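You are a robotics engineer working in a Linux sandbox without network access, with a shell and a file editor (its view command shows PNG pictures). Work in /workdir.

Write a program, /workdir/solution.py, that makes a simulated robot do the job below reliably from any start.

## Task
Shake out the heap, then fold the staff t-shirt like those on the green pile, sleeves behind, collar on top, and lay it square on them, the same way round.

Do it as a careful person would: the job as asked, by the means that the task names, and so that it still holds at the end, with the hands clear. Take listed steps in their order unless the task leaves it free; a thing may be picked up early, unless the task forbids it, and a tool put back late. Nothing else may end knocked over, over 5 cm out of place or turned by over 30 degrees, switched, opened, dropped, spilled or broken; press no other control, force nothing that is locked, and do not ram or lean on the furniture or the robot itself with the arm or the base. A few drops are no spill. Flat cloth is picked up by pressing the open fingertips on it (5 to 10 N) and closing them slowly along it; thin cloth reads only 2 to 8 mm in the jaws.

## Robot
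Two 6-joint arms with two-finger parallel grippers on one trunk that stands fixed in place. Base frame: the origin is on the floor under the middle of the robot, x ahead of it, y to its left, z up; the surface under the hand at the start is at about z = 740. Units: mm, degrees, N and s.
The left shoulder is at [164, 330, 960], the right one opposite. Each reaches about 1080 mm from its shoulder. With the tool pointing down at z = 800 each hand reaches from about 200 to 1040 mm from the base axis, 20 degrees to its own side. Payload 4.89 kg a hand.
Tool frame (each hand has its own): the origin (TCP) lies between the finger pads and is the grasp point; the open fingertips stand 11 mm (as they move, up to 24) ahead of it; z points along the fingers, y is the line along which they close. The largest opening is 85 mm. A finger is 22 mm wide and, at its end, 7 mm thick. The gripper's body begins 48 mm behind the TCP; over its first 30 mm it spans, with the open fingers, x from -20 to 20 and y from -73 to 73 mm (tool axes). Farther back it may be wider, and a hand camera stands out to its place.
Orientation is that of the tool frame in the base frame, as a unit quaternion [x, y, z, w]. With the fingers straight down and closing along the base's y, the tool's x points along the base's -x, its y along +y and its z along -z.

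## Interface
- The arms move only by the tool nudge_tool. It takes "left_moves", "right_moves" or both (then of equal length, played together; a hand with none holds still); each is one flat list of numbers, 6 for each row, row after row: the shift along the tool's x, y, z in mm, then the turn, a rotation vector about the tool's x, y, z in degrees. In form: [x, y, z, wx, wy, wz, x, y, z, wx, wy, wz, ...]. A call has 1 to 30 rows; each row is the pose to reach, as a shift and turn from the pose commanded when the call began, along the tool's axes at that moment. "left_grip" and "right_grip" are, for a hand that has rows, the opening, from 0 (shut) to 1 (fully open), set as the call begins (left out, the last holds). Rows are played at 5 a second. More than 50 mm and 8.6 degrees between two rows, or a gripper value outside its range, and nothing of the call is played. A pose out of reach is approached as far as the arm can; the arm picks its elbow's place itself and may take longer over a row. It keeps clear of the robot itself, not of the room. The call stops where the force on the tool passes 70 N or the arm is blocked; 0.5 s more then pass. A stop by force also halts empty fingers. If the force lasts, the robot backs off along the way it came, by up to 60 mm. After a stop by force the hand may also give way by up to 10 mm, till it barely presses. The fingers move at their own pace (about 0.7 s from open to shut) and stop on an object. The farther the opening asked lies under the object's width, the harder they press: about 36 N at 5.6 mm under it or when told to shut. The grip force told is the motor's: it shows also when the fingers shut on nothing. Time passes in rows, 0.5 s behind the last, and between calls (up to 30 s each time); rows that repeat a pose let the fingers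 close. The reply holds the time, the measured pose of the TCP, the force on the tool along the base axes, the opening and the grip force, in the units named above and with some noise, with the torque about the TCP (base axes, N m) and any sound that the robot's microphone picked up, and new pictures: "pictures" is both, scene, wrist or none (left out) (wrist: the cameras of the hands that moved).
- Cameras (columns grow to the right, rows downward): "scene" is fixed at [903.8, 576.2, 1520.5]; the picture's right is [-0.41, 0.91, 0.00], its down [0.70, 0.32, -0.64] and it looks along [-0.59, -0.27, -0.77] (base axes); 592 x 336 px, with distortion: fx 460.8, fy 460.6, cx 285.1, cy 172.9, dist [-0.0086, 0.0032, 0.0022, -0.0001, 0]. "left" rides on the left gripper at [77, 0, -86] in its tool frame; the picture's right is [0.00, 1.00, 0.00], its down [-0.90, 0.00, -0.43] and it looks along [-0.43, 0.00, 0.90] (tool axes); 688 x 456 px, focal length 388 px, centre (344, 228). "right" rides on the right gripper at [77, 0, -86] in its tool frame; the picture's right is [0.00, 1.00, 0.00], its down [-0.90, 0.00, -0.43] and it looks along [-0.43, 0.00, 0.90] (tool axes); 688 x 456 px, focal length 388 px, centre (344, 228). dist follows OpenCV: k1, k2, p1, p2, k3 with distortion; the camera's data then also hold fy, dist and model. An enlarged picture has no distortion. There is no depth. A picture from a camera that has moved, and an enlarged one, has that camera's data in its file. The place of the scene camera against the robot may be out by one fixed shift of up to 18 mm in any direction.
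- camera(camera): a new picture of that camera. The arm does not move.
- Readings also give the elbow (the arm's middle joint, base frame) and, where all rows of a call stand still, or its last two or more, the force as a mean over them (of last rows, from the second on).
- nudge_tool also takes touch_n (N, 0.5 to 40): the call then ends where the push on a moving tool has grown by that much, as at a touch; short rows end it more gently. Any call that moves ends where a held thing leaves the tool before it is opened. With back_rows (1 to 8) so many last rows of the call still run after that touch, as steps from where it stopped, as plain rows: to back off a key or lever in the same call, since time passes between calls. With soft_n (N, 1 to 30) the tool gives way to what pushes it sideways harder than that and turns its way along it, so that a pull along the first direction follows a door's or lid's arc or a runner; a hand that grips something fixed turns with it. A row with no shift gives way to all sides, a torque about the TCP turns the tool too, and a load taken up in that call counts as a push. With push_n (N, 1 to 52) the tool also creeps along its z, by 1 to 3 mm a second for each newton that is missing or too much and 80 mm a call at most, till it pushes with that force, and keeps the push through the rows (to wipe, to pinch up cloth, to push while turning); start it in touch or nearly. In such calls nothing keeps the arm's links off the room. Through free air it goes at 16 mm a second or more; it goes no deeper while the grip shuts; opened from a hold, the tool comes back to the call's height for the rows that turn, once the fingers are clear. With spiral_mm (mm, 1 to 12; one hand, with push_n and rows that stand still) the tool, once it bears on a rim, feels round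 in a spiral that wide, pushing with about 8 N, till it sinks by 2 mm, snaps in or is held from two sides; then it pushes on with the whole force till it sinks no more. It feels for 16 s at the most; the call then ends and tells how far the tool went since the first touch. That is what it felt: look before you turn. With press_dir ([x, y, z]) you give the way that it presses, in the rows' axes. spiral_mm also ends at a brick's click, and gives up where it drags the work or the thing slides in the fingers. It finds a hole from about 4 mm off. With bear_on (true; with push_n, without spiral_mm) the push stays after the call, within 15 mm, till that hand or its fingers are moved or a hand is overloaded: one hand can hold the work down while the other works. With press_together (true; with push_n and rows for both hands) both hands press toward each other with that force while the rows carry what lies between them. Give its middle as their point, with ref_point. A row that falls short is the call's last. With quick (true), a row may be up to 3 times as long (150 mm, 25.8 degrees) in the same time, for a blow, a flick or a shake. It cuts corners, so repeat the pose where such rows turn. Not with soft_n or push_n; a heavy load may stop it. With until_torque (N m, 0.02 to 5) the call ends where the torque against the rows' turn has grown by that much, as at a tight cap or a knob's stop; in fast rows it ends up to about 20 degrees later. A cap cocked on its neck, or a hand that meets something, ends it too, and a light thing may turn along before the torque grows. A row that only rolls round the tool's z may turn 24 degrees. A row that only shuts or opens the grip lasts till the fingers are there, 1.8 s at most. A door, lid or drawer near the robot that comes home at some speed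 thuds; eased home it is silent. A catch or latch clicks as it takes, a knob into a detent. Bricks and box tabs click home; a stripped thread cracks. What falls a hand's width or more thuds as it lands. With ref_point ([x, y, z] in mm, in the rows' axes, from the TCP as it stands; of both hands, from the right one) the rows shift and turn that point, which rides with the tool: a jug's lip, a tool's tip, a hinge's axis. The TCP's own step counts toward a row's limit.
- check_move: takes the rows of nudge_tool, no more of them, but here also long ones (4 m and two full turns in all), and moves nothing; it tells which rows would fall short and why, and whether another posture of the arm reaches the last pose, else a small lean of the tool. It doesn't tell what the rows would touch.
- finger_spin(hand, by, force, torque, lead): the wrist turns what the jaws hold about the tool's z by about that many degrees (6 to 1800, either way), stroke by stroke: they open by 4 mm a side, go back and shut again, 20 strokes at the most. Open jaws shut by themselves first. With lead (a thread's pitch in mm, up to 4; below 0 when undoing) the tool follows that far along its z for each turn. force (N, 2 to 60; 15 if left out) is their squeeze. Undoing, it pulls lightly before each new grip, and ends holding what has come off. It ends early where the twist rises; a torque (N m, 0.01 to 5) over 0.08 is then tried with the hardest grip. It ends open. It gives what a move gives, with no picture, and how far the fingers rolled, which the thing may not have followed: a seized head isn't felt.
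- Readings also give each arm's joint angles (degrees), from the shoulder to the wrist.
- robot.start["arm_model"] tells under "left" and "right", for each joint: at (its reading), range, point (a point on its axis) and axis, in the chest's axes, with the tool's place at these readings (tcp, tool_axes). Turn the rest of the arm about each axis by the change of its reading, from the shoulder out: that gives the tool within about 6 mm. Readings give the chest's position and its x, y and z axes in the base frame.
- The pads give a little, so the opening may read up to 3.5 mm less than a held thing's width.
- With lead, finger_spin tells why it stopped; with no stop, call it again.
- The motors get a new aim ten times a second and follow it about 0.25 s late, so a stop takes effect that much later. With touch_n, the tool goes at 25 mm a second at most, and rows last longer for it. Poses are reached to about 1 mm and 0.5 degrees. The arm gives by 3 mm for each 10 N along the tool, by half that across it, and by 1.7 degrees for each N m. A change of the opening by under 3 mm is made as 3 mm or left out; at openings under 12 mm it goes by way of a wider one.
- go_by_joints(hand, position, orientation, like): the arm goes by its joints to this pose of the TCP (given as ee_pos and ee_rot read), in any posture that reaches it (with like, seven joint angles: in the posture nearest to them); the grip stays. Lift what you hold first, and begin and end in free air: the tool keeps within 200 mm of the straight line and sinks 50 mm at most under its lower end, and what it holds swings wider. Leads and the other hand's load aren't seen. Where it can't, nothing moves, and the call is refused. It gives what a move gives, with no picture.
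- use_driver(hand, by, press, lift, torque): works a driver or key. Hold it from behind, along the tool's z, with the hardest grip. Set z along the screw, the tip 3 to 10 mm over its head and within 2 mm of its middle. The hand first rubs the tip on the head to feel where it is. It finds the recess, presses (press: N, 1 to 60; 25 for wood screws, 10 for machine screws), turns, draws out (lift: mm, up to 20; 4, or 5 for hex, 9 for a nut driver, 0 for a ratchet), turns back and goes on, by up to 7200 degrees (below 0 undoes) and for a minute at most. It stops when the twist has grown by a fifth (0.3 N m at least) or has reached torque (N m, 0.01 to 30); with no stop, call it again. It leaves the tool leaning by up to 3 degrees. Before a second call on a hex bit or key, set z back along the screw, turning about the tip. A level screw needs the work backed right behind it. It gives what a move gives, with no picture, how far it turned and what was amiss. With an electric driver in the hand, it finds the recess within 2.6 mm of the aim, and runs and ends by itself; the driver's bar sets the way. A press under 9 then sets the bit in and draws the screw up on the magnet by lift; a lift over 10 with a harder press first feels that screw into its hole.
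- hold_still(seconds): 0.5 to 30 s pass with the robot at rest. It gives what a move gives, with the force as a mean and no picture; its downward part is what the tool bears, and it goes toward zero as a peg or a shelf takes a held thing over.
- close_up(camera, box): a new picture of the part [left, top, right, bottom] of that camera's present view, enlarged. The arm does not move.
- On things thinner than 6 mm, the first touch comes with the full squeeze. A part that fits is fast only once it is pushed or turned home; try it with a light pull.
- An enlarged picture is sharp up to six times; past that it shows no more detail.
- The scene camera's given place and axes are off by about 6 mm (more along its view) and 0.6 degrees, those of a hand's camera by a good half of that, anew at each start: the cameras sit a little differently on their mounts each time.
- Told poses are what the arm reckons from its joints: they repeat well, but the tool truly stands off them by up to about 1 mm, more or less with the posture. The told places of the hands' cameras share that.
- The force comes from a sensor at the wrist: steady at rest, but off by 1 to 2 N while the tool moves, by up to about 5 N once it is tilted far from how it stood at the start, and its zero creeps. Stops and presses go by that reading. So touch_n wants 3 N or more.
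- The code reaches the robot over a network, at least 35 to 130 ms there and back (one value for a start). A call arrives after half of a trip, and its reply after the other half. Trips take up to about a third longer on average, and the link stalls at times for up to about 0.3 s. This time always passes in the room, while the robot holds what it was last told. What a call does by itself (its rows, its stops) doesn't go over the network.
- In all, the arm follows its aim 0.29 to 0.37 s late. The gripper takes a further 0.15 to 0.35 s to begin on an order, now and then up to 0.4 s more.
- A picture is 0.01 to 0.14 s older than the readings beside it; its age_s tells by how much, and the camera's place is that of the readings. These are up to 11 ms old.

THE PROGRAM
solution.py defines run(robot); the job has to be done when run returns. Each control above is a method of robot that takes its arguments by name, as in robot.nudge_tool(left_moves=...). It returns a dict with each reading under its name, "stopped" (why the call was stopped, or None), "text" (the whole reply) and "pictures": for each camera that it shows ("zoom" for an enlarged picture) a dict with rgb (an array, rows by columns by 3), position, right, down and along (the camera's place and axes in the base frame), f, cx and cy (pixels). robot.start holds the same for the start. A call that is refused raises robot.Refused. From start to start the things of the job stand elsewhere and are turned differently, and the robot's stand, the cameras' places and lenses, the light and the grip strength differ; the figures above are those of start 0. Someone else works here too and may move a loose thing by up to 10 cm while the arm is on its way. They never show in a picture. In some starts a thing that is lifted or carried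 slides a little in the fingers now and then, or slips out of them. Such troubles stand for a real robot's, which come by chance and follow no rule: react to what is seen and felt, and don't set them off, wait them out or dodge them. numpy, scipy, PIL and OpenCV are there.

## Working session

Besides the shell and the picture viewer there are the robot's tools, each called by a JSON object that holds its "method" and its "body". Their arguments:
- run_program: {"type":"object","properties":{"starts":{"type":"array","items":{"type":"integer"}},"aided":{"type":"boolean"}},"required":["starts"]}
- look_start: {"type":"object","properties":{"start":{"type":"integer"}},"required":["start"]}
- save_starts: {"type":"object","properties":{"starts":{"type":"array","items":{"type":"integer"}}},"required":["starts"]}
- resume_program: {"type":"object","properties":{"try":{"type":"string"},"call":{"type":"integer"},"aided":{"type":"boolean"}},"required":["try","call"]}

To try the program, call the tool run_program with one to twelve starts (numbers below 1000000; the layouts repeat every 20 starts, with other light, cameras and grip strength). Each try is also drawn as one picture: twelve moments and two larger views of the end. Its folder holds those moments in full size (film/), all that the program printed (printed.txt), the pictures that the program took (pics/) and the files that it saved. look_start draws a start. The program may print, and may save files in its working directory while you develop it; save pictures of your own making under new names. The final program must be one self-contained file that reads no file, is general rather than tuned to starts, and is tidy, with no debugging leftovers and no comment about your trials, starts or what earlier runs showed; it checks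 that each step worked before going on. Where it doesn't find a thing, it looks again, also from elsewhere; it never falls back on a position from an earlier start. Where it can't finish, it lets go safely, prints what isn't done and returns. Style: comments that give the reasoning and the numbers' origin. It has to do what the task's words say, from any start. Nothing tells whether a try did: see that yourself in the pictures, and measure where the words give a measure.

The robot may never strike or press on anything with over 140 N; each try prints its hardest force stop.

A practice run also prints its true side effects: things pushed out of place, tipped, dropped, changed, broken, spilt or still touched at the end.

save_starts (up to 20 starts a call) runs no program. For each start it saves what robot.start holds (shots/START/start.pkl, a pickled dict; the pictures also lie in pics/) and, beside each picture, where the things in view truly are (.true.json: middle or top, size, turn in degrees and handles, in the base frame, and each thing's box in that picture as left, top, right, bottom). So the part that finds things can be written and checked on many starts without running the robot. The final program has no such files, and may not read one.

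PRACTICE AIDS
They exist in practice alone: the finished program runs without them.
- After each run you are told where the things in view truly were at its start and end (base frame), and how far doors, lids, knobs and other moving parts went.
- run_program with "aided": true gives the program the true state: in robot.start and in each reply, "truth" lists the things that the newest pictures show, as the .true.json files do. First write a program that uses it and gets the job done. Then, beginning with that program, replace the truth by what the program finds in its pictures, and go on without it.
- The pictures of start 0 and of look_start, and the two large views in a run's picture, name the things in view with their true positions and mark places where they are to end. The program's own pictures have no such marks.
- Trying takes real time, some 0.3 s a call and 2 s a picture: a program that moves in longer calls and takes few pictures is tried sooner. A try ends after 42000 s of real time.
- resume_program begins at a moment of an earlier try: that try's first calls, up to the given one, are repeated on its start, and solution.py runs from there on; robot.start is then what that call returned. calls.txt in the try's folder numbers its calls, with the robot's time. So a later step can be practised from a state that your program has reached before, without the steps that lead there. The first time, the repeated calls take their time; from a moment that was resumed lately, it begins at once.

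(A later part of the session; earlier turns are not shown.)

```bash
cd /workdir; cat dev/p2_see.py
```

```text
# ------------------------------------------------------------------------------ seeing from above
CELL = 2.0
ORIGIN = np.array([100.0, -650.0])
GRID = (580, 1050)  # rows along x and columns along y: the table and the floor round it
# One open finger in a hand camera's picture, with a margin; the other is its mirror image.
FINGER = np.array([(168, 272), (220, 272), (228, 345), (185, 456), (0, 456), (0, 408), (50, 394), (95, 358), (135, 303)])


def to_mm(cells):
    return np.asarray(cells, float) * CELL + ORIGIN


def to_cell(xy):
    return (np.asarray(xy, float) - ORIGIN) / CELL


def points(mask):
    return to_mm(np.argwhere(mask))


def sample(grid, xy):
    return ndimage.map_coordinates(grid.astype(np.float32), np.atleast_2d(to_cell(xy)).T, order=1)


def disc(radius):
    return cv2.getStructuringElement(cv2.MORPH_ELLIPSE, (2 * int(radius / CELL) + 1,) * 2)


def blobs(mask, least):
    """The connected parts of a mask that have at least this area, largest first."""
    labels, _ = ndimage.label(mask)
    area = np.bincount(labels.ravel())[1:] * CELL ** 2
    return [labels == k + 1 for k in np.argsort(-area) if area[k] >= least]


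def greenness(rgb):
    """About 0.15 on the shirts and 0 on the table, in light or shade."""
    return (rgb[..., 1] - np.maximum(rgb[..., 0], rgb[..., 2])) / (rgb.sum(-1) + 0.06)


def is_cup(rgb):
    """The orange cup of the print: red far above blue, unlike the cream tub or the brown floor."""
    return (rgb[..., 0] - rgb[..., 2] > 0.2 * rgb.sum(-1)) & (rgb[..., 0] > 0.6)


class View:
    """A hand camera's picture, with its colours scaled so that the table is (1, 1, 1)."""

    def __init__(self, picture, turn=(0.0, 0.0, 0.0)):
        rgb = picture["rgb"].astype(np.float32)
        level = np.percentile(rgb, 75)
        self.dim = level < 45
        rgb = cv2.GaussianBlur(rgb, (0, 0), 2.0 if self.dim else 0.6) / max(level, 1.0)   # dim pictures are grainy
        self.clear = np.zeros(rgb.shape[:2], np.uint8)
        self.clear[3:-3, 3:-3] = 1
        cv2.fillPoly(self.clear, [FINGER, FINGER * [-1, 1] + [rgb.shape[1], 0]], 0)
        plain = rgb[(self.clear > 0) & (greenness(rgb) < 0.04)]
        light = plain.sum(1)
        table = light >= max(np.median(light), 0.6 * np.percentile(light, 92))     # the floor is far darker
        self.rgb = rgb / np.maximum(np.median(plain[table], axis=0), 0.02)
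        self.position = np.array(picture["position"], float)
        self.lens = np.array([[picture["f"], 0, picture["cx"]], [0, picture["f"], picture["cy"]], [0, 0, 1]])
        self.axes = Rot.from_rotvec(turn, degrees=True).as_matrix() @ [picture[k] for k in ("right", "down", "along")]

    def flatten(self, z):
        """The picture laid on the level z, and how steeply each cell is seen (0 where it is not)."""
        cells = np.column_stack([[0, CELL, 0], [CELL, 0, 0], at(ORIGIN, z) - self.position])
        rgb, seen = (cv2.warpPerspective(image, self.lens @ self.axes @ cells, GRID[::-1],
                                         flags=cv2.WARP_INVERSE_MAP | cv2.INTER_LINEAR) for image in (self.rgb, self.clear))
        x, y = (ORIGIN[k] + CELL * np.arange(GRID[k]) - self.position[k] for k in (0, 1))
        steep = 1 / (1 + (x[:, None] ** 2 + y[None] ** 2) / (self.position[2] - z) ** 2)
        return rgb, seen * steep * (0.3 if self.dim else 1.0)

    def shade(self, corners, z):
        """The cells of the level z that lie behind a solid with these corners."""
        rays = corners - self.position
        ends = self.position[:2] + rays[:, :2] * (z - self.position[2]) / rays[:, 2:]
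        hidden = np.zeros(GRID, np.uint8)
        cv2.fillConvexPoly(hidden, cv2.convexHull(np.round(to_cell(ends)[:, ::-1]).astype(np.int32)), 1)
        return hidden > 0


class Map:
    """Several views on one level, each cell from the steepest. hidden: corners of a solid to leave out."""

    def __init__(self, views, z, hidden=None):
        self.rgb, best = np.zeros(GRID + (3,), np.float32), np.zeros(GRID)
        for view in views:
            rgb, steep = view.flatten(z)
            if hidden is not None:
                steep[view.shade(hidden, z)] = 0
            self.rgb[steep > best] = rgb[steep > best]
            best = np.maximum(best, steep)
        self.seen = best > 0
        self.green = ndimage.binary_opening(greenness(self.rgb) > 0.06, iterations=2)
        self.orange = is_cup(self.rgb) & (cv2.dilate(self.green.astype(np.uint8), disc(30)) > 0)
        # Closing by 10 mm takes in the print's letters where a fold runs through them.
        closed = cv2.morphologyEx((self.green | self.orange).astype(np.uint8), cv2.MORPH_CLOSE, disc(10))
        self.cloth = ndimage.binary_fill_holes(closed)

    def prints(self, within=True):
        """For each whole print that shows: the middle of its cup, and the bearing from there to the word."""
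        found, white = [], points(self.cloth & ~self.orange & (greenness(self.rgb) < 0.06))
        for blob in blobs(self.orange & within, 350):    # the orange has about 900 square mm
            cup = points(blob).mean(0)
            near = white[distances(white, cup) < 110] - cup
            down = unit(near.sum(0))
            for _ in range(3):
                word = near[near @ down > 28]
                if len(word) < 150:
                    break
                down = np.linalg.eigh(np.cov(word.T))[1][:, 0]
                down *= np.sign(word.mean(0) @ down)
            else:   # the word is 140 mm long and 48 mm under the cup; its letters skew the fit by 0.8 degrees
                across, under = word @ [down[1], -down[0]], word.mean(0) @ down - 48
                if 115 < np.ptp(across) < 170 and abs(across.mean()) < 15 and abs(under) < 14:
                    found.append((cup + under * down, bearing(down) - 0.8))
        return found

    def rim(self, mask, near_edge=0.0):
        """Points every 8 mm along the true outline of a mask, and their outward normals."""
        lines = cv2.findContours(mask.astype(np.uint8), cv2.RETR_EXTERNAL, cv2.CHAIN_APPROX_NONE)[0]
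        line = np.vstack([ndimage.gaussian_filter1d(to_mm(part[:, 0, ::-1]), 1.5, axis=0, mode="wrap")[::4] for part in lines])
        soft = cv2.GaussianBlur(mask.astype(np.float32), (0, 0), 3.5)
        normals = -np.column_stack([sample(slope, line) for slope in np.gradient(soft)])
        normals /= np.linalg.norm(normals, axis=1, keepdims=True) + 1e-9
        true = (sample(self.seen, line + 8 * normals) > 0.9) & (line[:, 0] > near_edge + 4)
        return (line + CELL / 2 * normals)[true], normals[true]


def near_edge(views):
    """x of the table's near edge: the commonest step from the dark floor to the light top."""
    found = []
    for view in views:
        rgb, steep = view.flatten(TABLE)
        light = np.log(cv2.blur(rgb.sum(2), (9, 1)) + 0.06)
        step = (light[4:] - light[:-4]) * (steep[4:] > 0) * (steep[:-4] > 0) * (greenness(rgb)[:-4] < 0.04)
        step = ndimage.uniform_filter1d(step[:275, ::5], 3, axis=0)    # as far as x = 650
        found += list(ORIGIN[0] + CELL * (step.argmax(0)[step.max(0) > 0.25] + 2))
    found = np.array(found)
    if len(found) < 20:
        return None
    commonest = found[np.argmax((np.abs(found[:, None] - found) < 8).sum(1))]
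    return float(found[np.abs(found - commonest) < 12].mean())


# ------------------------------------------------------------------------------ patterns
class Pose:
    """Where a pattern lies: u runs across it and v from the neck to the hem, along the bearing."""

    def __init__(self, neck, way):
        self.neck, self.way = np.array(neck, float), float(way)
        self.axes = np.array([along(way - 90), along(way)])

    def world(self, uv):
        return self.neck + np.asarray(uv, float) @ self.axes

    def own(self, xy):
        return (np.asarray(xy, float) - self.neck) @ self.axes.T


class Pattern:
    """A symmetric outline with the print's cup on its middle line, to be fitted to a partly hidden rim."""

    def __init__(self, half, cup):
        half = np.array(half, float)
        self.corners = np.vstack([half, half[-2:0:-1] * [-1, 1]])
        self.cup = np.array([0.0, cup])
        line, normals = [], []
        for a, b in zip(self.corners, np.roll(self.corners, -1, axis=0)):
            count = max(round(norm(b - a) / 4), 1)
            line += [a + (b - a) * (k + 0.5) / count for k in range(count)]
            normals += [unit(b - a)[::-1] * [1, -1]] * count
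        self.line, self.normals = np.array(line), np.array(normals)
        self.tree = spatial.cKDTree(self.line)

    def compare(self, pose, rim, normals, spread):
        """For each rim point: how far it lies outside, how well it matches (0 to 1), the nearest normal."""
        own = pose.own(rim)
        distance, k = self.tree.query(own)
        outside = ((own - self.line[k]) * self.normals[k]).sum(1)
        normal = self.normals[k] @ pose.axes
        match = np.exp(-0.5 * (distance / spread) ** 2) * ((normal * normals).sum(1) > 0.85)
        return np.where(distance > 6, np.sign(outside) * distance, outside), match, normal

    def from_print(self, cup, way):
        return Pose(cup - self.cup[1] * along(way), way)

    def refine(self, pose, rim, normals, cup=None):
        """Draws the outline onto the rim in ever narrower steps; the cup counts as 160 mm of rim each way."""
        for spread in (26, 20, 16, 13, 10, 10):
            outside, weight, normal = self.compare(pose, rim, normals, spread)
            places, pivot = rim, pose.world(self.cup)
            if cup is not None:
                places, normal = np.vstack([rim, cup, cup]), np.vstack([normal, np.eye(2)])
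                outside, weight = np.append(outside, cup - pivot), np.append(weight, [20, 20])
            arm = (places - pivot) / 300
            rows = np.column_stack([normal, arm[:, 0] * normal[:, 1] - arm[:, 1] * normal[:, 0]])
            step = np.linalg.solve(rows.T @ (rows * weight[:, None]) + 0.3 * np.eye(3), rows.T @ (weight * outside))
            pose = self.from_print(pivot + step[:2], pose.way + np.degrees(step[2] / 300))
        return pose

    def search(self, rim, normals, likely=None):
        """The pose that matches the longest stretch of rim and leaves the least of it outside.
        A bearing near the likely one counts as 240 mm of rim: the body alone is nearly square."""
        guesses = []
        for way in range(0, 360, 4):    # each pair of points with like normals votes for a place of the neck
            axes = Pose((0, 0), way).axes
            i, j = np.nonzero(normals @ (self.normals[::2] @ axes).T > 0.975)
            cells = np.round((rim[i] - self.line[::2][j] @ axes + 1500) / 14).astype(int).clip(0, 255)
            votes = np.bincount(cells[:, 0] * 256 + cells[:, 1], minlength=256 * 256).reshape(256, 256)
            votes = cv2.blur(votes.astype(np.float32), (2, 2))
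            for _ in range(4):
                i, j = np.unravel_index(votes.argmax(), votes.shape)
                guesses.append(Pose((np.array([i, j]) - 0.5) * 14 - 1500, way))
                votes[max(i - 4, 0):i + 5, max(j - 4, 0):j + 5] = 0

        def worth(pose, spread):
            outside, match, _ = self.compare(pose, rim, normals, spread)
            bonus = 30 if likely is not None and abs(wrap(pose.way - likely)) < 30 else 0
            return match.sum() - np.clip((outside - 15) / 30, 0, 1).sum() + bonus

        guesses.sort(key=lambda pose: -worth(pose, 18))
        return max((self.refine(guess, rim, normals) for guess in guesses[:30]), key=lambda pose: worth(pose, 11))

    def matched(self, pose, rim, normals):
        """The rim points that lie on the outline, as (u, v)."""
        return pose.own(rim[self.compare(pose, rim, normals, 12)[1] > 0.4])


# Half outlines in mm, from the middle of the collar round to the middle of the far end, and the v
# of the cup; measured in top views of the spread shirt and of the pile.
SHOULDER, CUFF, HEM = np.array([208.0, 58.0]), np.array([368.0, 162.0]), np.array([243.0, 665.0])
SHIRT = Pattern([(0, 20), (45, 16), (78, 0), SHOULDER, CUFF, (298, 286), (246, 272), HEM, (0, HEM[1])], 228)
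PILE = Pattern([(0, 17), (45, 13), (73, 0), (87, 17), (138, 32), (134, 346), (0, 351)], 228)


class Shirt:
    """What a map shows of the shirt on the table."""

    def __init__(self, chart, mask, edge, likely=None):
        self.chart, self.mask, self.edge = chart, mask, edge
        self.cloth = points(mask)
        self.rim, self.normals = chart.rim(mask, edge)
        prints = chart.prints(mask)
        self.face_up = bool(prints)
        if prints:
            self.printed = SHIRT.from_print(*prints[0])
            chest = self.printed.own(self.rim)[:, 1] < 500      # the cloth shears, so far parts mislead
            self.pose = SHIRT.refine(self.printed, self.rim[chest], self.normals[chest], prints[0][0])
        else:
            self.pose = SHIRT.search(self.rim, self.normals, likely)
        self.matched = SHIRT.matched(self.pose, self.rim, self.normals)
        self.spill = float((SHIRT.compare(self.pose, self.rim, self.normals, 12)[0] > 30).sum() * 8)
        self.spread = self.covers(230, 70, 630)
        # Heaps and bunches match up to 570 mm by chance, a half-open shirt 900 mm.
        self.known = self.spread > 0.42 and 8 * len(self.matched) - self.spill > (500 if prints else 620)
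        # Only a shirt that lies open has no fold to hide its print in.
        self.face_down = self.known and self.spread > 0.8 and not (chart.orange & mask).sum() > 25

    def covers(self, half, first, last, pose=None):
        """The share of a strip of the pattern, as far as it is on the table, that has cloth."""
        places = (pose or self.pose).world([(u, v) for u in np.linspace(-half, half, 31) for v in np.arange(first, last + 1, 10)])
        places = places[(places[:, 0] > self.edge + 6) & (sample(self.chart.seen, places) > 0.9)]
        return float(sample(self.mask, places).mean()) if len(places) > 30 else 0.0

    def width(self, side, v):
        """How far the cloth reaches from the print's middle line along the row v."""
        steps = np.arange(0, 340, 2.0)
        rows = [sample(self.mask, self.printed.world([(side * u, v + off) for u in steps])) for off in (-20, 0, 20)]
        return min(steps[np.argmax(np.append(row[:-1] < 0.5, True))] for row in rows)

    def found(self, low, high):
        """The length of rim that matches the pattern within a box of (u, v)."""
        low, high = np.minimum(low, high), np.maximum(low, high)
        return 8 * int(np.all((self.matched >= low) & (self.matched <= high), axis=1).sum())

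    def corner(self, uv, outward, radius):
        """The grip for the outermost tip of cloth near a place of the pattern, or None."""
        near = self.cloth[distances(self.cloth, self.pose.world(uv)) < radius]
        if len(near) == 0:
            return None
        tip = near[np.argmax(near @ (np.array(outward) @ self.pose.axes))]
        return grip_at(self.cloth, tip) if distances(self.rim, tip).min() < 14 else None

    def hem_grips(self, side, onward):
        """Grips at a corner of the hem and, in case that is out of reach, farther on along an edge.
        Where the corner is tucked in or hangs over the table's edge, the rim next to it serves."""
        near = self.rim[distances(self.rim, self.pose.world(HEM * [side, 1])) < 190]
        if len(near) == 0:
            return []
        corner = near[np.argmax(self.pose.own(near) @ (side, 1))]
        onward = np.array(onward) @ self.pose.axes
        edge = self.rim[np.abs(self.normals @ onward) < 0.7]
        tips = [edge[np.argmin(distances(edge, corner + step * onward))] for step in (45, 75, 105)]
        return [grip_at(self.cloth, tip) for tip in [corner] + tips if norm(tip - corner) < 140]

    def sleeve_grips(self, side):
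        """Grips on the sleeve's top edge where that lies free, from the cuff to the shoulder."""
        grips = []
        for share, outward, radius in [(1, (1, -0.2), 60)] + [(share, (0.55, -0.84), 30) for share in (0.7, 0.4, 0.1)]:
            uv = (SHOULDER + share * (CUFF - SHOULDER)) * [side, 1]
            grip = self.corner(uv, np.array(outward) * [side, 1], radius)
            if grip and grip[0][0] > self.edge + 15 and (share == 1 or self.found(uv - 70, uv + 70) >= 72):
                grips.append(grip)
        return grips

    def waist_fold(self):
        """The straight edge just under the word: its v, and its skew against the word in degrees; or None."""
        u, v = self.printed.own(self.rim[self.normals @ self.printed.axes[1] > 0.8]).T
        on = (np.abs(u) < 200) & (np.abs(v - 360) < 60)
        if on.sum() < 30:
            return None
        slope, offset = np.polyfit(u[on], v[on], 1)
        return (offset, np.degrees(np.arctan(slope))) if np.std(v[on] - slope * u[on]) < 5 else None

    def collar(self, pose):
        """How far the collar lies off a pose, as (u, v), and the share of its outline that shows there.
        None if it hangs over the table's edge."""
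        line = SHIRT.line[(np.abs(SHIRT.line[:, 0]) < 150) & (SHIRT.line[:, 1] < 60)]
        if pose.world((0, 12))[0] < self.edge:
            return None
        shifts = np.array(list(itertools.product(range(-30, 31, 2), range(-16, 31, 2))), float)
        places = pose.world(line + shifts[:, None])
        shown = places[..., 0] > self.edge + 6
        match = np.exp(-0.5 * (spatial.cKDTree(self.rim).query(places)[0] / 6) ** 2)
        shares = (match * shown).sum(1) / np.maximum(shown.sum(1), len(line) / 2)
        return shifts[np.argmax(shares)], shares.max()

    def tips(self):
        """Grips for the sharp places of the rim, sharpest first; a lone corner is thinner than a fold."""
        kernel = disc(45).astype(np.float32)
        share = sample(cv2.filter2D(self.mask.astype(np.float32), -1, kernel / kernel.sum()), self.rim)
        tips = []
        for tip in self.rim[np.argsort(share)]:
            if tip[0] > self.edge + 15 and all(norm(tip - other) > 60 for other in tips):
                tips.append(tip)
        return [grip_at(self.cloth, tip) for tip in tips[:8]]


def grip_at(cloth, tip):
    """A place 22 mm inside a tip of cloth, and the bearing across the tip for the fingers to close along."""
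    inward = unit(cloth[distances(cloth, tip) < 45].mean(0) - tip)
    return tip + 22 * inward, bearing(inward) + 90
```

```bash
cd /workdir; sed -n 1,290p dev/p3_job.py
```

```text
# ------------------------------------------------------------------------------ the job
# The folded size lies between the pile's outline (275 by 348 mm) and its bulk (286 by 372 mm).
FOLDED_LENGTH, FOLDED_HALF = 365.0, 140.0
MIDDLE = 171.0          # v of the middle of the pile's bulk
PINCH_REACH = 985.0     # from the base axis, with the tool pitched by 30 degrees
LAY_REACH = 1050.0      # the same where the tool may lean freely
CROSSING = 262.0        # y; a right hand farther left than this gets in the left arm's way
LAST_STEP = 620.0       # s; no step is begun later than this
TUNE = {}


class Job:
    def __init__(self, robot):
        self.arms = Arms(robot)
        self.turns = {hand: np.zeros(3) for hand in HANDS}  # how each hand camera sits askew, degrees
        self.edge = None            # x of the table's near edge
        self.pile = None            # pose of the pile's top shirt
        self.top = TABLE + 38       # its height; a first guess of two shirts, felt in survey
        self.tub = None             # the near left corner of the tub's rim
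        self.margin = 0.0           # further room round pile and tub, once a move has met something
        self.grasp = None           # (bearing from the right hand to the left, their yaws) at the last pinch
        self.left_off = None        # where the left hand last let go of a shaken shirt
        self.cup_goal = None        # where on the pile, as (u, v), the print's cup is to come to lie
        self.steps = []             # the names of the steps done so far

    # -------------------------------------------------------------------------- looking
    def view(self, hand):
        return View(self.arms.picture(hand), self.turns[hand])

    def look_from(self, yaws=(0, 0), **places):
        """Opens the hands, takes them to these places with the cameras almost upright, and views."""
        way = {hand: (place, yaw, -8 * along(yaw)) for hand, yaw in zip(HANDS, yaws) if (place := places.get(hand)) is not None}
        self.arms.move(way, dict(way, rows=1), grip={hand: 85 for hand in way})
        self.arms.take_readings(way)
        return [self.view(hand) for hand in way]

    @property
    def side(self):
        """y of the pile's left edge; the free table begins there."""
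        return self.pile.world([(u, v) for u in (-143, 143) for v in (30, 350)])[:, 1].max()

    def pile_corners(self, margin):
        return np.array([at(self.pile.world((u, v)), z) for u in (-140 - margin, 140 + margin)
                         for v in (-margin, 354 + margin) for z in (TABLE, self.top)])

    def find_pile(self, views):
        """The pile is the print with a folded shirt's outline round it. Keeps the last pose if hidden."""
        chart, best = Map(views, self.top - 3), 650     # mm of its 1200 mm outline that must match
        chart.cloth[:int(to_cell((self.edge, 0))[0]) - 10] = False
        for cup, way in chart.prints():
            rim, normals = chart.rim(chart.cloth)
            pose = PILE.refine(PILE.from_print(cup, way), rim, normals, cup)
            if 8 * len(PILE.matched(pose, rim, normals)) > best:
                self.pile, best = pose, 8 * len(PILE.matched(pose, rim, normals))
        return best > 650

    def find_tub(self, views):
        """The tub behind the pile is 100 mm high and 310 wide, and its rim much lighter than the table."""
        red = cv2.GaussianBlur(Map(views, TABLE + 100).rgb[..., 0], (0, 0), 1)
        places = to_mm(np.moveaxis(np.indices(GRID), 0, -1)) - (self.edge, self.side)
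        rim = blobs((red > 1.17) & (red - cv2.blur(red, (41, 41)) > 0.08) & (np.abs(places[..., 0] - 480) < 100)
                    & (np.abs(places[..., 1] + 130) < 330), 1500)
        if rim:     # a shadow may hide the rim's left end
            rim = points(rim[0])
            self.tub = np.array([rim[:, 0].min(), max(rim[:, 1].max(), min(rim[:, 1].min() + 310, self.side + 90))])
        elif self.tub is None:      # unseen: give it ample room
            self.tub = np.array([self.edge + 400, self.side + 90])
        self.set_solids()

    def set_solids(self):
        far, pile, room = 3000.0, self.pile_corners(self.margin), self.margin + 8
        self.arms.solids = [(np.array(low), np.array(high)) for low, high in (
            ((self.edge, -far, 0), (far, far, TABLE)),
            (pile.min(0), pile.max(0)),
            ((self.tub[0] - room, -far, 0), (far, self.tub[1] + room, TABLE + 100)),
            ((self.edge + 700, -far, 0), (far, far, far)),      # the wall behind the table
            ((self.edge - 100, -far, 0), (far, self.side - 580, far)))]    # the wall at its right end

    def survey(self):
        """Finds the table's edge, the pile and the tub, if need be from several places."""
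        for dx, dy in ((0, 0), (-60, -130), (70, 110), (0, -220)):
            views = self.look_from(left=(470 + dx, 480 + dy, 1320), right=(480 + dx, -100 + dy, 1290))
            self.edge = near_edge(views) or self.edge
            if self.edge and self.find_pile(views):
                self.find_tub(views)
                if self.calibrate():
                    break
        if self.pile is None:
            raise Setback("the green pile was not found")
        self.feel_pile()

    def calibrate(self):
        """Both cameras view the pile's cup, then again turned about: what is askew in a camera turns
        with it, so the sightings give that and, to about 10 mm, the pile's height."""
        cup, sightings = self.pile.world(PILE.cup), []
        for yaws in ((0, 0), (-160, 150)):
            places = {hand: at(cup + 15 * along(yaw) + (0, y), 1225) for hand, yaw, y in zip(HANDS, yaws, (250, -150))}
            for hand, view in zip(HANDS, self.look_from(yaws, **places)):
                seen = [place for place, _ in Map([view], self.top).prints() if norm(place - cup) < 25]
                if seen:
                    sightings.append((HANDS.index(hand), view, unit(view.axes @ (at(seen[0], self.top) - view.position))))

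        def misses(x):      # in tenths of a degree; a camera is seldom askew by over 0.4 degrees
            out = [x[3:] / 0.4]
            for k, view, ray in sightings:
                turned = Rot.from_rotvec(x[3 + 3 * k:6 + 3 * k], degrees=True).apply(view.axes @ (x[:3] - view.position))
                out.append(np.degrees(unit(turned) - ray) * 10)
            return np.concatenate(out)

        if len(sightings) < 3:
            return False
        result = optimize.least_squares(misses, np.append(at(cup, self.top), np.zeros(6)))
        if result.cost > 15:
            return False
        self.top = result.x[2]
        for k, hand in enumerate(HANDS):
            self.turns[hand] = self.turns[hand] + result.x[3 + 3 * k:6 + 3 * k]
        return True

    def feel_pile(self):
        """A light touch gives the pile's height to a millimetre, which the last lay needs."""
        def over(height, **pace):
            return dict(right=(at(self.pile.world((0, MIDDLE)), self.top + height), 0, (0, 0)), **pace)

        self.arms.move(over(150, left=self.parked("left")), over(30, speed=150), grip={"right": 0})
        self.arms.move(over(-15, speed=25), touch_n=3)
        if self.arms.last["stopped"]:
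            self.top = self.arms.tip("right")[2]
        self.arms.move(over(80, speed=300))

    def look(self):
        """The shirt on the free table or None, and whether the pile's print shows. The fingers hide
        the far corners of each picture, so three overlap."""
        x, z = self.edge + 110, 1240
        views = self.look_from(left=(x, self.side + 700, z), right=(x, self.side - 150, z))
        bare = self.find_pile(views[1:])
        self.find_tub(views[1:])
        for places in ((370, 90), (850, 530, 230)):
            for y in places:
                views += self.look_from(left=(x, self.side + y, z))
            if shirt := self.shirt_in(views):
                break
        return shirt, bare

    def shirt_in(self, views):
        chart = Map(views, TABLE + 5, self.pile_corners(12))
        on_table = chart.cloth.copy()
        on_table[:int(to_cell((self.edge, 0))[0])] = False
        found = blobs(on_table, 12000)      # a third of the heap
        done = [step for step in self.steps if step != "setback"]
        return Shirt(chart, found[0], self.edge, 270 if done[-1:] == ["lay_by_side"] else None) if found else None

    # -------------------------------------------------------------------------- pinching and carrying
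    def parked(self, hand):
        return at((self.edge + 90, self.side + (750 if hand == "left" else -260)), 1220), 0.0

    def pinch_poses(self, grips, slack=75, turn=0.0, stops=None, level=TABLE):
        """Poses for grips {hand: [(place, bearing to close along), ...]}, the first of each list by
        choice, or None. The closing may be off by slack degrees. Only a pitch along the fingers' width
        lets both tips touch. Turned on by turn degrees, the wrists must suit their later stops too."""
        arms, options, pitches = self.arms, {}, np.arange(-44, 45, 4)
        for hand in HANDS:
            if hand not in grips:
                tip, yaw = arms.now[hand][:2] if hand in arms.holding() else self.parked(hand)
                options[hand] = arms.free_options(hand, tip, yaw, arms.now[hand][2])
                continue
            options[hand] = []
            headings = heading(hand, stops[hand]) if stops else None
            for (rank, (place, closing)), off, half in itertools.product(
                    enumerate(grips[hand]), range(-slack, slack + 1, 15), (-180, 0, 180)):
                yaw = wrap(closing - 90 + off, 180) + half
                # Both fingertips (7 by 22 mm, 42 apart) have to land on the table.
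                shift = max(self.edge + np.abs(along(yaw)) @ (11, 28) + 3 - place[0], 0)
                later = np.abs(yaw + turn - headings).max() if stops else 0
                cost = (45 * rank + 30 / max(slack, 1) * abs(off) + max(abs(off) - 45, 0) + 2 * shift
                        + 0.04 * abs(yaw - arms.now[hand][1]) + 4 * max(later - 150, 0))
                if later < 166:
                    options[hand] += arms.options(hand, at(place + (shift, 0), level + 8), yaw, pitches[:, None] * along(yaw),
                                                  cost + np.abs(pitches) + 3 * np.maximum(np.abs(pitches) - 32, 0))
        if not all(options.values()):
            return None
        poses, fault = best_pair(options)
        return poses if fault < 4 else None

    def pair_poses(self, left, right, slack=75):
        """Poses for two lists of grips whose line is then turned parallel to the table's edge."""
        if not (left and right):
            return None
        turn, span = wrap(90 - bearing(left[0][0] - right[0][0])), norm(left[0][0] - right[0][0])
        stops = np.array([(-45, 120), (450, 120)]) + (self.edge, self.side)
        return abs(turn) < 130 and self.pinch_poses({"left": left, "right": right}, slack, turn,
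                                                    {"left": stops + (0, span), "right": stops})

    def pinch(self, poses, hands, opening=42.0, level=TABLE):
        """Presses the open fingertips on the cloth, closes them along it, and lifts a little."""
        arms = self.arms
        short = 57 - np.sqrt(57 ** 2 - (opening / 2 - 6.2) ** 2)    # the fingers swing on 57 mm links

        def above(height, upright=False, **pace):
            way = {}
            for hand in hands:
                tip, yaw, lean = poses[hand]
                # A pitched finger meets the cloth with its corner, 11 mm from its middle.
                tip = at(tip, level + height + 11 * np.sin(np.radians(norm(lean)))) + short * attitude(yaw, lean).apply(UP)
                way[hand] = (tip, yaw) if upright else (tip, yaw, lean)
            return dict(way, **pace)

        # At 150 mm/s even a blind knock stays near 100 N.
        down = [dict(poses, **above(130, upright=True)), above(70, speed=150), above(10, speed=120)]
        if short > 4:       # wide fingers reach down to the cloth as they shut
            arms.move(*down, above(8), grip={hand: opening for hand in hands})
            arms.press_shut(hands)
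            shut = []
        else:               # level with the table the tips press with about 6 N; they ease off as they shut
            arms.move(*down, above(-0.5, speed=40), grip={hand: opening for hand in hands})
            shut = [above(height, rows=2) for height in (2.5, -0.5, 2.5)]
        arms.move(*shut, above(38, speed=140), grip={hand: 0 for hand in hands})
        arms.take_readings(hands)
        if not set(hands) <= set(arms.holding()):
            raise Setback("a pinch came up empty")
        self.grasp = (bearing(arms.tip("left") - arms.tip("right")), {hand: arms.now[hand][1] for hand in HANDS})

    def release(self, opening=36):
        """Opens the hands and takes them up, slowly till the cloth has dropped."""
        hands, now = self.arms.holding(), self.arms.now
        ways = [dict({hand: (now[hand][0] + rise * UP, *now[hand][1:kept]) for hand in hands}, **pace)
                for rise, kept, pace in ((3, 3, {"rows": 2}), (20, 3, {"speed": 55}), (100, 2, {"speed": 250}))]
        self.arms.move(*ways, grip={hand: opening for hand in hands})

    def line(self, middle, way, span, z, grasp=None, **pace):
        """A way point for both hands, span apart along a bearing; the tools turn with that line."""
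        first, yaws = grasp or self.grasp
        return dict({hand: (at(middle + sign * span / 2 * along(way), z), yaws[hand] + way - first)
                     for hand, sign in zip(HANDS, (1, -1))}, **dict({"speed": 450}, **pace))

    def held_line(self):
        left, right = (self.arms.tip(hand)[:2] for hand in HANDS)
        return (left + right) / 2, norm(left - right)

    def hang(self, right_y, height, stretch=0.0, slack=0.0):
        """Lifts what both hands hold and hangs it in front of the table's edge. The span grows by
        stretch and then, by slack at the most, till the cloth pulls."""
        start, span = self.held_line()
        first = 90 + wrap(self.grasp[0] - 90)
        self.grasp = (first, self.grasp[1])
        span += stretch
        middle = np.array([self.edge - 45, right_y + span / 2 + slack / 4])
        ways = [self.line(start + share * (middle - start), first + turned * (90 - first), span, TABLE + z)
                for share, turned, z in ((0.15, 0.1, 0.55 * height), (0.6, 0.75, height + 20), (1, 1, height))]
        self.arms.move(*ways)
        if slack > 5:
            self.arms.move(self.line(middle, 90, span + slack, TABLE + height, speed=22), touch_n=3)
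        self.note("hang")

    def drag(self, right_end, way, low):
        """Draws the hanging cloth over the table's edge, which smooths it, and lets go."""
        start, span = self.held_line()
        end = right_end + span / 2 * along(way)
        start = np.array([start[0], end[1]])
        near = start + 105 / (end[0] - start[0]) * (end - start)
        self.arms.move(self.line(start, 90, span, TABLE + min(200, 0.35 * (end[0] - start[0]))),
                       self.line(near, 90 + 0.2 * (way - 90), span, TABLE + low + 50, speed=300),
                       self.line(end - (20, 0), way, span, TABLE + low + 25, speed=300),
                       self.line(end, way, span, TABLE + low, speed=100))
        self.note("laid")
        self.release(30 if low < 12 else 40)

    def right_end(self, x, y, reach, later=(0, 0)):
        """The right hand's goal: this far from the edge and from the pile, or as near to that as its
        reach (to a later grip, this far from the goal) and the tub allow. Leaning away, the gripper needs 55 mm before the tub or 120 beside it."""
        shifts = np.array(list(itertools.product(range(0, -300, -5), range(0, 250, 5))))
        places = shifts + (self.edge + x, self.side + y)
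        room = np.maximum((places - self.tub) * (-1, 1) - self.margin, 0) / (55, 120)
        fit = (distances(places + later, BASE["right"][:2]) <= reach) & (distances(room, 0) >= 1)
        return places[np.argmin(shifts @ (-1, 0.3) + 1000 * ~fit)]

    # -------------------------------------------------------------------------- opening the shirt
    def draw_out(self, shake):
        """Hangs the shirt from the left hand and draws it out along the table. Its lowest corner
        trails last; returns the grip for that, and its distance from the hand."""
        arms, yaw = self.arms, self.arms.now["left"][1]
        # The shirt's diagonal is 790 mm. It is shaken over the free table, where a slip does no harm.
        top, start = (at((self.edge + x, self.side + y), TABLE + 830) for x, y in ((230, 270), (150, 110)))
        end = at((self.edge + 430, min(self.side + 900, 1030)), TABLE + 60)
        ways = [dict(left=(at(0.7 * arms.tip("left") + 0.3 * top, TABLE + 480), yaw), right=self.parked("right"), speed=450),
                dict(left=(top, 0), speed=450)]
        if shake:
            ways += [dict(left=(top - drop * UP, 0), speed=700) for drop in (110, 110, 0, 0) * 2]
```

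```bash
cd /workdir; sed -n 290,570p dev/p3_job.py; cat dev/tail.py dev/variants.py
```

```text
            ways += [dict(left=(top - drop * UP, 0), speed=700) for drop in (110, 110, 0, 0) * 2]
        arms.move(*ways, dict(left=(start, 0), speed=400))
        eye = at((self.edge + 130, self.side + 110), 1180)
        arms.move(dict(left=((start + end) / 2, 0), speed=480), dict(left=(end, 0), right=(eye, 65), speed=480))
        chart = Map([self.view("right")], TABLE + 5, self.pile_corners(12))
        chart.cloth[:int(to_cell((self.edge, 0))[0])] = False
        found = blobs(chart.cloth, 4000)
        if not found:
            raise Setback("the shirt's tail was not seen")
        cloth = points(found[0])
        tail = grip_at(cloth, cloth[np.argmax(distances(cloth, end[:2]))])
        self.note("tail", chart, tail[0])
        return tail, norm(at(tail[0], TABLE) - end)

    def first_grips(self, shirt):
        """Where to take a shirt that is to be shaken out. From a cuff the lowest corner is the hem's
        opposite one. The tip that was held last would only give the same again."""
        free = {side: shirt.found((side * 250, 60), (side * 400, 310)) for side in (1, -1)}
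        grips = [grip for side in sorted(free, key=free.get, reverse=True) if shirt.known and free[side] >= 120
                 for grip in shirt.sleeve_grips(side)[:1]] + shirt.tips()
        if self.steps[-1:] == ["shake_out"]:
            grips = [grip for grip in grips if norm(grip[0] - self.left_off) > 130]
        return grips

    def shake_out(self, grips, level=TABLE):
        """Works from any grip to two opposite corners, and lays the shirt folded along that diagonal."""
        arms, recent = self.arms, self.steps[-4:]
        skip = recent.count("setback") + max(recent.count("shake_out") - 2, 0)  # what failed is not tried again
        for needed in (650, 600, 560, 0):           # mm; the diagonal less two insets and some slack
            choices = (self.pinch_poses({"left": [grip]}, level=level) for grip in grips[skip:] + grips)
            if not (poses := next(filter(None, choices), None)):
                raise Setback("no tip of the shirt is in reach")
            self.pinch(poses, ["left"], level=level)
            tail, length = self.draw_out(shake=needed == 650)
            stops = np.array([(-45, 90), (450, 90)]) + (self.edge, self.side)
            turn = 90 - bearing(arms.tip("left")[:2] - tail[0])
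            if poses := length > needed and self.pinch_poses({"right": [tail]}, turn=turn, stops={"right": stops}):
                break
            self.release()
            grips, skip, level = [tail], 0, TABLE
        else:
            raise Setback("the shirt's tail is out of the right hand's reach")
        self.pinch(poses, ["right"])
        end = self.right_end(460, 65, PINCH_REACH - 20)
        self.hang(end[1], 500, stretch=20, slack=130)   # the larger half is 460 mm deep
        # The line is slanted so that the free sleeve, under its middle, comes onto the table.
        self.drag(end, 90 - np.degrees((min(self.edge + 540, 980) - end[0]) / 750), 30)
        self.left_off = arms.tip("left")[:2]

    def side_poses(self, shirt):
        """Poses for a sleeve in the left hand and the hem corner under it in the right."""
        for side in sorted((1, -1), key=lambda side: -shirt.found((side * 200, 0), (side * 400, 700))):
            if shirt.found((side * 200, 280), (side * 290, 660)) >= 120:
                if poses := self.pair_poses(shirt.sleeve_grips(side), shirt.hem_grips(side, (0, -1))):
                    return poses
        return None

    def lay_by_side(self, shirt, poses):
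        """Hung by one side the shirt falls open; it is laid along the table, hem to the right."""
        across, down = np.abs(shirt.pose.own(poses["left"][0][:2])) - np.abs(shirt.pose.own(poses["right"][0][:2]))
        self.pinch(poses, HANDS)
        end = self.right_end(470, 65, PINCH_REACH)
        self.hang(end[1], 680)      # it is 730 mm from cuff to cuff; a pull would pleat it at the armpit
        self.drag(end, 90 - np.clip(np.degrees(np.arctan2(across, -down)), -5, 16), 25)

    def hem_poses(self, shirt):
        """Poses for the hem's corners, in the hands that bring the print to face the robot."""
        if not (shirt.face_down or shirt.face_up and shirt.spread > 0.75):
            return None
        sides = (-1, 1) if shirt.face_up else (1, -1)
        poses = self.pair_poses(*(shirt.hem_grips(side, (-side, 0)) for side in sides))
        return poses if poses and norm(poses["left"][0] - poses["right"][0]) > 280 else None

    def lay_by_hem(self, poses):
        """Lays the shirt print up with its hem far; the collar may hang over the table's edge."""
        self.pinch(poses, HANDS)
        end = self.right_end(520, min(150, CROSSING - self.side), LAY_REACH)      # 150: the sleeve passes the pile
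        self.hang(end[1], 640, slack=min(450 - self.held_line()[1], 60))
        # At full stretch the wrist lies low and has to pass over the pile.
        self.drag(end, 90, 25 if norm(end - BASE["right"][:2]) < PINCH_REACH else 65)

    # -------------------------------------------------------------------------- folding it
    def waist_poses(self, shirt):
        """Poses for the two ends of the row where the shirt is to be folded across, if it lies fit for
        that. The word runs along the knit, so it tells that row even where the cloth lies sheared."""
        if not shirt.face_up or shirt.covers(130, 200, 570, shirt.printed) < 0.98:
            return None
        v = FOLDED_LENGTH
        widths = [shirt.width(side, v) for side in (-1, 1)]
        self.say("waist: widths %s" % widths)
        # A side that is tucked in by under 48 mm ends up behind the side fold.
        if min(widths) < HEM[0] - 48 or sum(widths) > 2 * HEM[0] + 40:
            return None
        grips = [[(shirt.printed.world((side * (width - 17), v)), shirt.printed.way)] for side, width in zip((-1, 1), widths)]
        return self.pair_poses(*grips, slack=0)

    def fold_hem_under(self, poses):
        """Hung by the waist and drawn over the edge, the shirt lands on its own lower half."""
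        self.pinch(poses, HANDS, 46)
        end = self.right_end(375, min(130, CROSSING - self.side), PINCH_REACH + 15, later=(0, 90))
        self.hang(end[1], 380, stretch=5, slack=2 * (HEM[0] - 17) - self.held_line()[1])
        self.drag(end, 90, 10)

    def packet(self, shirt):
        """The pose of a shirt with its hem folded under, square to that fold and with v = 0 at the
        collar's points, and its length; None if it is not fit to go on the pile."""
        fold = shirt.face_up and shirt.waist_fold()
        if not fold or abs(fold[1]) > 5:
            return None
        pose = SHIRT.from_print(shirt.printed.world(SHIRT.cup), shirt.printed.way + fold[1])
        u, v = pose.own(shirt.rim).T
        ends = u[np.abs(v - fold[0] + 25) < 15]
        # The front may lie shifted against the back, so the middle is taken from the sides and the collar.
        shift = np.array([(ends.min() + ends.max()) / 2, 0])
        collar = shirt.collar(Pose(pose.world(shift), pose.way))
        self.say("packet: fold %.0f, skew %.1f, sides %.0f, collar %s" % (*fold, shift[0], collar))
        if collar:
            shift += collar[0] * (0.4, 1)
        pose, length = Pose(pose.world(shift), pose.way), fold[0] - shift[1]
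        fit = (abs(shift[0]) < 38 and abs(length - FOLDED_LENGTH) < 17 and (not collar or collar[1] > 0.45)
               and shirt.covers(FOLDED_HALF + 50, 80, 320, pose) > 0.98)
        return (pose, length) if fit else None

    def plan_lay(self, pose, length):
        """The packet is lifted by the line of one side fold, so that this sleeve hangs behind. The other
        sleeve is set down first, and the body is laid back over it: that makes the second side fold.
        Returns the poses of the pinch and the way points for laying and for leaving, or None."""
        plans = []
        side = 1 if pose.axes[0][1] < 0 else -1     # the side that both arms reach
        rows = np.array([max(2 * length - HEM[1] + 27, 92), length - 25])   # both hold the hem's layer too
        places = pose.world([(side * (FOLDED_HALF + 5), v) for v in rows])  # 5: half of the fold's bend
        span = rows[1] - rows[0] + 3
        centre = self.pile.world((side * FOLDED_HALF, MIDDLE + rows.mean() - length / 2))
        inward = -side * self.pile.axes[0]
        for order in (1, -1):                       # either hand may take the collar's end
            left, right = places[::order]
            first = 90 + wrap(bearing(left - right) - 90)
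            last = 90 + wrap(self.pile.way + 90 + 90 * order - 90)
            poses = self.pinch_poses({"left": [(left, first + 90)], "right": [(right, first + 90)]}, 15,
                                     last - first, {hand: centre + np.outer((0, 300), inward) for hand in HANDS})
            if not poses:
                continue
            grasp, start = (first, {hand: poses[hand][1] for hand in HANDS}), places.mean(0)

            def over(inset, height, **pace):    # leaning, the fingers let the ridge they hold lie down
                return self.line(centre + inset * inward, last, span, self.top + height, grasp, lean=56 * inward, **pace)

            # The far sleeve hangs 510 mm down. From its touch the hands go over and down, till only
            # the front's width (280 mm) is left hanging, and then back on an arc about that fold.
            hang = centre + 45 * inward
            lay = [self.line(start + share * (hang - start), first + turned * (last - first), span, self.top + z, grasp)
                   for share, turned, z in ((0.1, 0.06, 260), (0.35, 0.2, 520), (0.6, 0.5, 520), (1, 0.83, 510))]
            lay += [over(45, 499), over(45, 499, rows=4), over(45, 477, speed=200), over(322, 279, speed=250), over(322, 279, rows=2),
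                    over(215, 207, speed=250), over(31, 45, speed=200), over(31, 15, speed=100)]
            # The upper fingers stroke the pinched ridge flat as they leave.
            leave = [over(28, 15, rows=2), over(-19, 15, speed=55), over(-19, 95, speed=250)]
            planned, fault = self.arms.plan(lay + leave, poses)
            upright = np.mean([norm(row[hand][2] - 56 * inward) for row in planned[-24:] for hand in HANDS])
            self.say("order %d fault %.0f upright %.0f end %s off %s" % (order, fault, upright, [round(norm(planned[k][h][2])) for k in (-11,-3) for h in HANDS], [round(wrap(poses[h][1] - first, 180)) for h in HANDS]))
            if fault < 25:
                plans.append((3 * fault + upright + sum(norm(poses[hand][2]) for hand in HANDS) / 4, order, poses, lay, leave))
        return min(plans)[2:] if plans else None

    def lay_on_pile(self, poses, lay, leave):
        self.pinch(poses, HANDS, opening=85)    # a narrower pinch leaves the lower layer lying
        self.arms.move(*lay)
        self.note("laid")
        self.arms.move(*leave, grip={hand: 20 for hand in HANDS})

    def flaws(self):
        """What is wrong with the shirt on the pile, as seen from above."""
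        centre = self.pile.world((0, MIDDLE))
        views = self.look_from(left=at(centre + (-50, 400), 1230), right=at(centre + (-50, 0), 1230))
        chart = Map(views[1:], self.top + 20)
        self.note("final", chart)
        masks = [mask for mask in blobs(chart.cloth, 20000) if sample(mask, centre)[0] > 0.5]
        prints = chart.prints(masks[0]) if masks else []
        if not prints:
            return ["its print does not show on the pile"]
        own = self.pile.own(chart.rim(masks[0])[0]) - (0, MIDDLE)
        beyond = (np.abs(own) - (FOLDED_HALF, FOLDED_LENGTH / 2)).max()
        shift, turn = self.pile.own(prints[0][0]) - self.cup_goal, wrap(prints[0][1] - self.pile.way)
        self.say("final: u %.0f..%.0f v %.0f..%.0f beyond %.0f shift %s turn %.1f" % (own[:, 0].min(), own[:, 0].max(), own[:, 1].min(), own[:, 1].max(), beyond, shift.round(), turn))
        checks = {"it overhangs the pile by %.0f mm" % beyond: beyond > 25,
                  "it lies %.0f mm off the pile's middle" % norm(shift): np.abs(shift).max() > 22,
                  "it lies %.0f degrees askew" % turn: abs(turn) > 7}
        return [text for text, wrong in checks.items() if wrong]

    # -------------------------------------------------------------------------- the whole
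    def recover(self):
        """Puts down what is still held, on the free part of the table, and takes the hands up."""
        arms = self.arms
        if "force" in (arms.last["stopped"] or "") or "blocked" in (arms.last["stopped"] or ""):
            self.margin = min(self.margin + 15, 45)
            self.set_solids()
        held = arms.holding()
        if held and all(arms.tip(hand)[2] < TABLE + 60 and arms.tip(hand)[0] > self.edge for hand in held):
            self.release()      # hardly lifted: the shirt lies as it did
        elif len(held) == 2:
            arms.move(dict(right=(arms.tip("right") + 3 * UP, arms.now["right"][1]), rows=3), grip={"right": 40})
        hand = next(iter(arms.holding()), None)
        arms.move(dict({h: (at(arms.tip(h), max(arms.tip(h)[2], TABLE + (600 if h == hand else 300))), arms.now[h][1])
                        for h in HANDS}, speed=350))
        if hand:
            y = self.side + (400 if hand == "left" else 210)
            idle = {h: self.parked(h) for h in HANDS if h != hand}
            arms.move(dict(idle, **{hand: (at((self.edge + 220, y), TABLE + 800), 0)}),
                      {hand: (at((self.edge + 300, y + (300 if hand == "left" else 0)), TABLE + 80), 0), "speed": 400})
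            self.release()

    def take_off_pile(self):
        places = [(u, v) for u in (-90, 0, 90) for v in (300, 170, 70)]
        self.shake_out([(place, self.pile.way) for place in sorted(self.pile.world(places), key=lambda place: -place[1])], self.top + 15)

    def step(self):
        """Looks, and does the latest step that the shirt lies fit for. Returns that step's name."""
        recent = self.steps[-3:]
        if recent[-1:] == ["lay_on_pile"]:
            self.take_off_pile()
            return "shake_out"
        shirt, bare = self.look()
        if shirt is None:
            if bare and "lay_on_pile" not in recent:
                raise Setback("the shirt is not to be seen")
            self.take_off_pile()
            return "shake_out"
        self.note("look", shirt.chart, shirt=shirt)
        if recent != ["setback"] * 3:       # after three misses running, any change is better
            if "fold_hem_under" in recent and (packet := self.packet(shirt)) and (plan := self.plan_lay(*packet)):
                self.cup_goal = packet[0].own(shirt.printed.world(SHIRT.cup)) + (0, MIDDLE - packet[1] / 2)
                self.lay_on_pile(*plan)
                return "lay_on_pile"
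            if poses := self.waist_poses(shirt):
                self.fold_hem_under(poses)
                return "fold_hem_under"
            if recent.count("lay_by_hem") < 2 and (poses := self.hem_poses(shirt)):
                self.lay_by_hem(poses)
                return "lay_by_hem"
            if shirt.known and recent.count("lay_by_side") < 2 and (poses := self.side_poses(shirt)):
                self.lay_by_side(shirt, poses)
                return "lay_by_side"
        self.shake_out(self.first_grips(shirt))
        return "shake_out"

    def work(self):
        """Returns what is left undone."""
        self.survey()
        undone = []
        while self.arms.last["t"] < LAST_STEP and self.steps[-7:] != ["setback"] * 7:
            undone = ["the shirt is not folded and not on the pile"]
            try:
                self.steps.append(self.step())
                self.say("done: " + self.steps[-1])
                if self.steps[-1] == "lay_on_pile":
                    undone = self.flaws()
                    self.say("flaws: %s" % undone)
                    if not undone or self.arms.last["t"] > LAST_STEP - 200:     # no time for another fold
                        break
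            except Setback as setback:
                self.say("Setback: %s" % setback)
                self.steps.append("setback")
                try:
                    self.recover()
                except Setback as another:
                    self.say("Setback: %s" % another)
        return undone

    def say(self, text):
        print(text)

    def note(self, *what, **more):
        pass


def run(robot):
    Job(robot).work()


# ================================================================ development only
import os, sys, time, pickle, traceback
class TimeUp(Exception): pass
class Spy:
    def __init__(s,robot):
        s.r=robot; s.start=robot.start; s.Refused=robot.Refused; s.out=open('log.txt','w'); s.t0=time.time(); s.n=0; s.log=[]; s.t=0; s.truth=None; s.limit=1e9
    def nudge_tool(s,**k):
        if s.t>s.limit: raise TimeUp()
        l=s.r.nudge_tool(**k); s.n+=1; s.t=l['t']
        names=[f.name for f in traceback.extract_stack()[-4:-2]]
        n=len(k.get('left_moves',k.get('right_moves')))//6
        def lean(h): return round(np.degrees(np.arccos(np.clip(-Rot.from_quat(l[h+'_ee_rot']).apply(UP)[2],-1,1))))
        print(f"[{s.n} {names[-1]} {n}] t={l['t']:.1f} real={time.time()-s.t0:.0f}",*[f"{h[0]}:{np.round(l[h+'_ee_pos']).astype(int).tolist()} L{lean(h)} F{l[h+'_force']} w{l[h+'_grip_width']}" for h in HANDS],file=s.out,flush=True)
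        ex=[x for x in l['text'].split('\n') if x and not x.startswith(('left_','right_','chest','t:','stops so')) and 'joints allow' not in x]
        if ex or l['stopped']: print('    ',l['stopped'],ex,file=s.out,flush=True)
        return l
    def camera(s,camera,tag=''):
        r=s.r.camera(camera=camera); s.n+=1
        for t in r.get('truth') or []:
            if 'staff' in t['name']: s.truth=t
        p=dict(r['pictures'][camera]); s.log.append((tag,camera,s.n,{k:v for k,v in p.items() if k!='rgb'},cv2.imencode('.png',p['rgb'])[1],r.get('truth'))); return r
def why(arms,rows):
    out={}
    def put(k,v):
        if v>4: out[k]=max(out.get(k,0),round(float(v)))
    for row in rows:
        sh={}
        for h in HANDS:
            shape,stretch,roll=arm_shape(h,row[h][0],row[h][1],np.array([row[h][2]])); sh[h]=shape[0]
            put(h[0]+'reach',stretch[0]-STRETCH); put(h[0]+'near',290-norm(shape[0,29,:2]-BASE[h][:2])); put(h[0]+'roll',(abs(roll[0])-168)*5)
            for name,(low,high) in zip(('table','pile','tub','back','wall'),arms.solids):
                d=BULK-distances(shape[0],shape[0].clip(low,high)); put(h[0]+name+str(d.argmax()//6),d.max())
        put('gap',25-gap(sh['left'],sh['right']))
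    return out
class DevJob(Job):
    def __init__(s,spy):
        super().__init__(spy); s.spy=spy; s.k=0; s.states=[]; plan=s.arms.plan
        def logged(ways,now):
            rows,worst=plan(ways,now); st=traceback.extract_stack()
            if worst>6 and st[-2].name=='move': s.say(f'FAULT {worst:.0f} in {st[-4].name}/{st[-3].name} {why(s.arms,rows)}')
            return rows,worst
        s.arms.plan=logged
    def say(s,text): print(text); print('  '+text,file=s.spy.out,flush=True)
    def save(s): pickle.dump((s.spy.log,s.states),open('log.pkl','wb'))
    def note(s,tag,chart=None,mark=None,shirt=None):
        spy=s.spy
        s.states.append(dict(tag=tag,n=spy.n,edge=s.edge,top=s.top,pile=(s.pile.neck,s.pile.way),turns=dict(s.turns),tub=s.tub,steps=list(s.steps),now=dict(s.arms.now),tune=dict(TUNE)))
        if chart is None:
            for c in (('scene',) if tag!='laid' else ())+tuple(HANDS if len(s.steps) and s.steps[-1] in('lay_by_hem','fold_hem_under') else ()): spy.camera(c,tag)
            return
        marks=[]; lines=[(s.pile.world(PILE.corners),(255,128,0))]; dots=[]
        if tag=='final': spy.camera('scene',tag)
        t=spy.truth
        if t:
            print('   truth',{k:t[k] for k in t if k not in('name','box')},file=spy.out,flush=True)
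            marks+=[(q,'HHSSN'[k]+str(k)) for k,q in enumerate(t['own_corners']+[t['neck']])]
        if mark is not None: marks.append((mark,'tail'))
        if shirt is not None:
            ps=shirt.pose; lines.append((ps.world(SHIRT.corners),(0,0,255))); dots=ps.world(shirt.matched)
            s.say(f"look: edge {s.edge:.0f} pile {s.pile.world((0,170)).round()} {s.pile.way:.1f} top {s.top:.0f} tub {(s.tub-(s.edge,s.side)).round()}; shirt {ps.neck.round()} way {ps.way:.1f} matched {8*len(shirt.matched)} spill {shirt.spill:.0f} spread {shirt.spread:.2f} up {shirt.face_up} down {shirt.face_down} known {shirt.known}")
        s.k+=1; cv2.imwrite(f'v{s.k:02d}_{tag}.png',show(sys.modules.get(__name__) or NS,chart,marks,lines,dots,box=(s.edge-60,s.edge+720,s.side-340,s.side+1000))); s.save()
class NS:
    to_cell=staticmethod(to_cell)
def run(robot):
    spy=Spy(robot); spy.limit=LIMIT; job=DevJob(spy)
    try: seed=int(os.getcwd().split('start')[-1])
    except ValueError: seed=0
    TUNE.update(VARIANTS[seed%len(VARIANTS)]); job.say(str(TUNE))
    try: job.work()
    except TimeUp: job.say('time up')
    except Exception: job.say(traceback.format_exc())
    finally: job.say(f'turns {job.turns}'); job.save()
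LIMIT=330
VARIANTS=[dict()]
```

```bash
cd /workdir; ls runs/023_start119 runs/023_start119/*/ | head -60; cat dev/xhead.py | head -80
```

```text
runs/023_start119:
calls.txt
film
film.png
log.pkl
log.txt
pics
printed.txt
solution.py
v01_final.png

runs/023_start119/film/:
00_0s.png
01_13s.png
02_35s.png
03_47s.png
04_59s.png
05_77s.png
06_89s.png
07_108s.png
08_122s.png
09_139s.png
10_156s.png
11_171s.png

runs/023_start119/pics/:
112_left.json
112_left.png
113_right.json
113_right.png
117_left.json
117_left.png
118_right.json
118_right.png
119_scene.json
119_scene.png
120_right.json
120_right.png
126_right.json
126_right.png
136_right.json
136_right.png

# ================================================================ experiments from a resumed moment
def restore(robot,name):
    spy=Spy(robot); job=DevJob(spy); st=pickle.load(open(f'/workdir/dev/{name}.pkl','rb'))
    job.edge,job.top,job.pile,job.turns,job.tub=st['edge'],st['top'],Pose(*st['pile']),st['turns'],(np.array(st['tub']) if np.ndim(st['tub']) else np.array([st['edge']+452,st['tub']])); job.set_solids(); job.st=st
    return job
def run(robot):
    lines=open('/workdir/dev/queue.txt').read().strip().split('\n')
    if not lines[0]: print('queue empty'); return
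    open('/workdir/dev/queue.txt','w').write('\n'.join(lines[1:])); print(lines[0])
    scope=dict(globals(),robot=robot); exec(open('/workdir/dev/x.py').read(),scope)
    try: exec(lines[0],scope)
    except Exception: print(traceback.format_exc())
```

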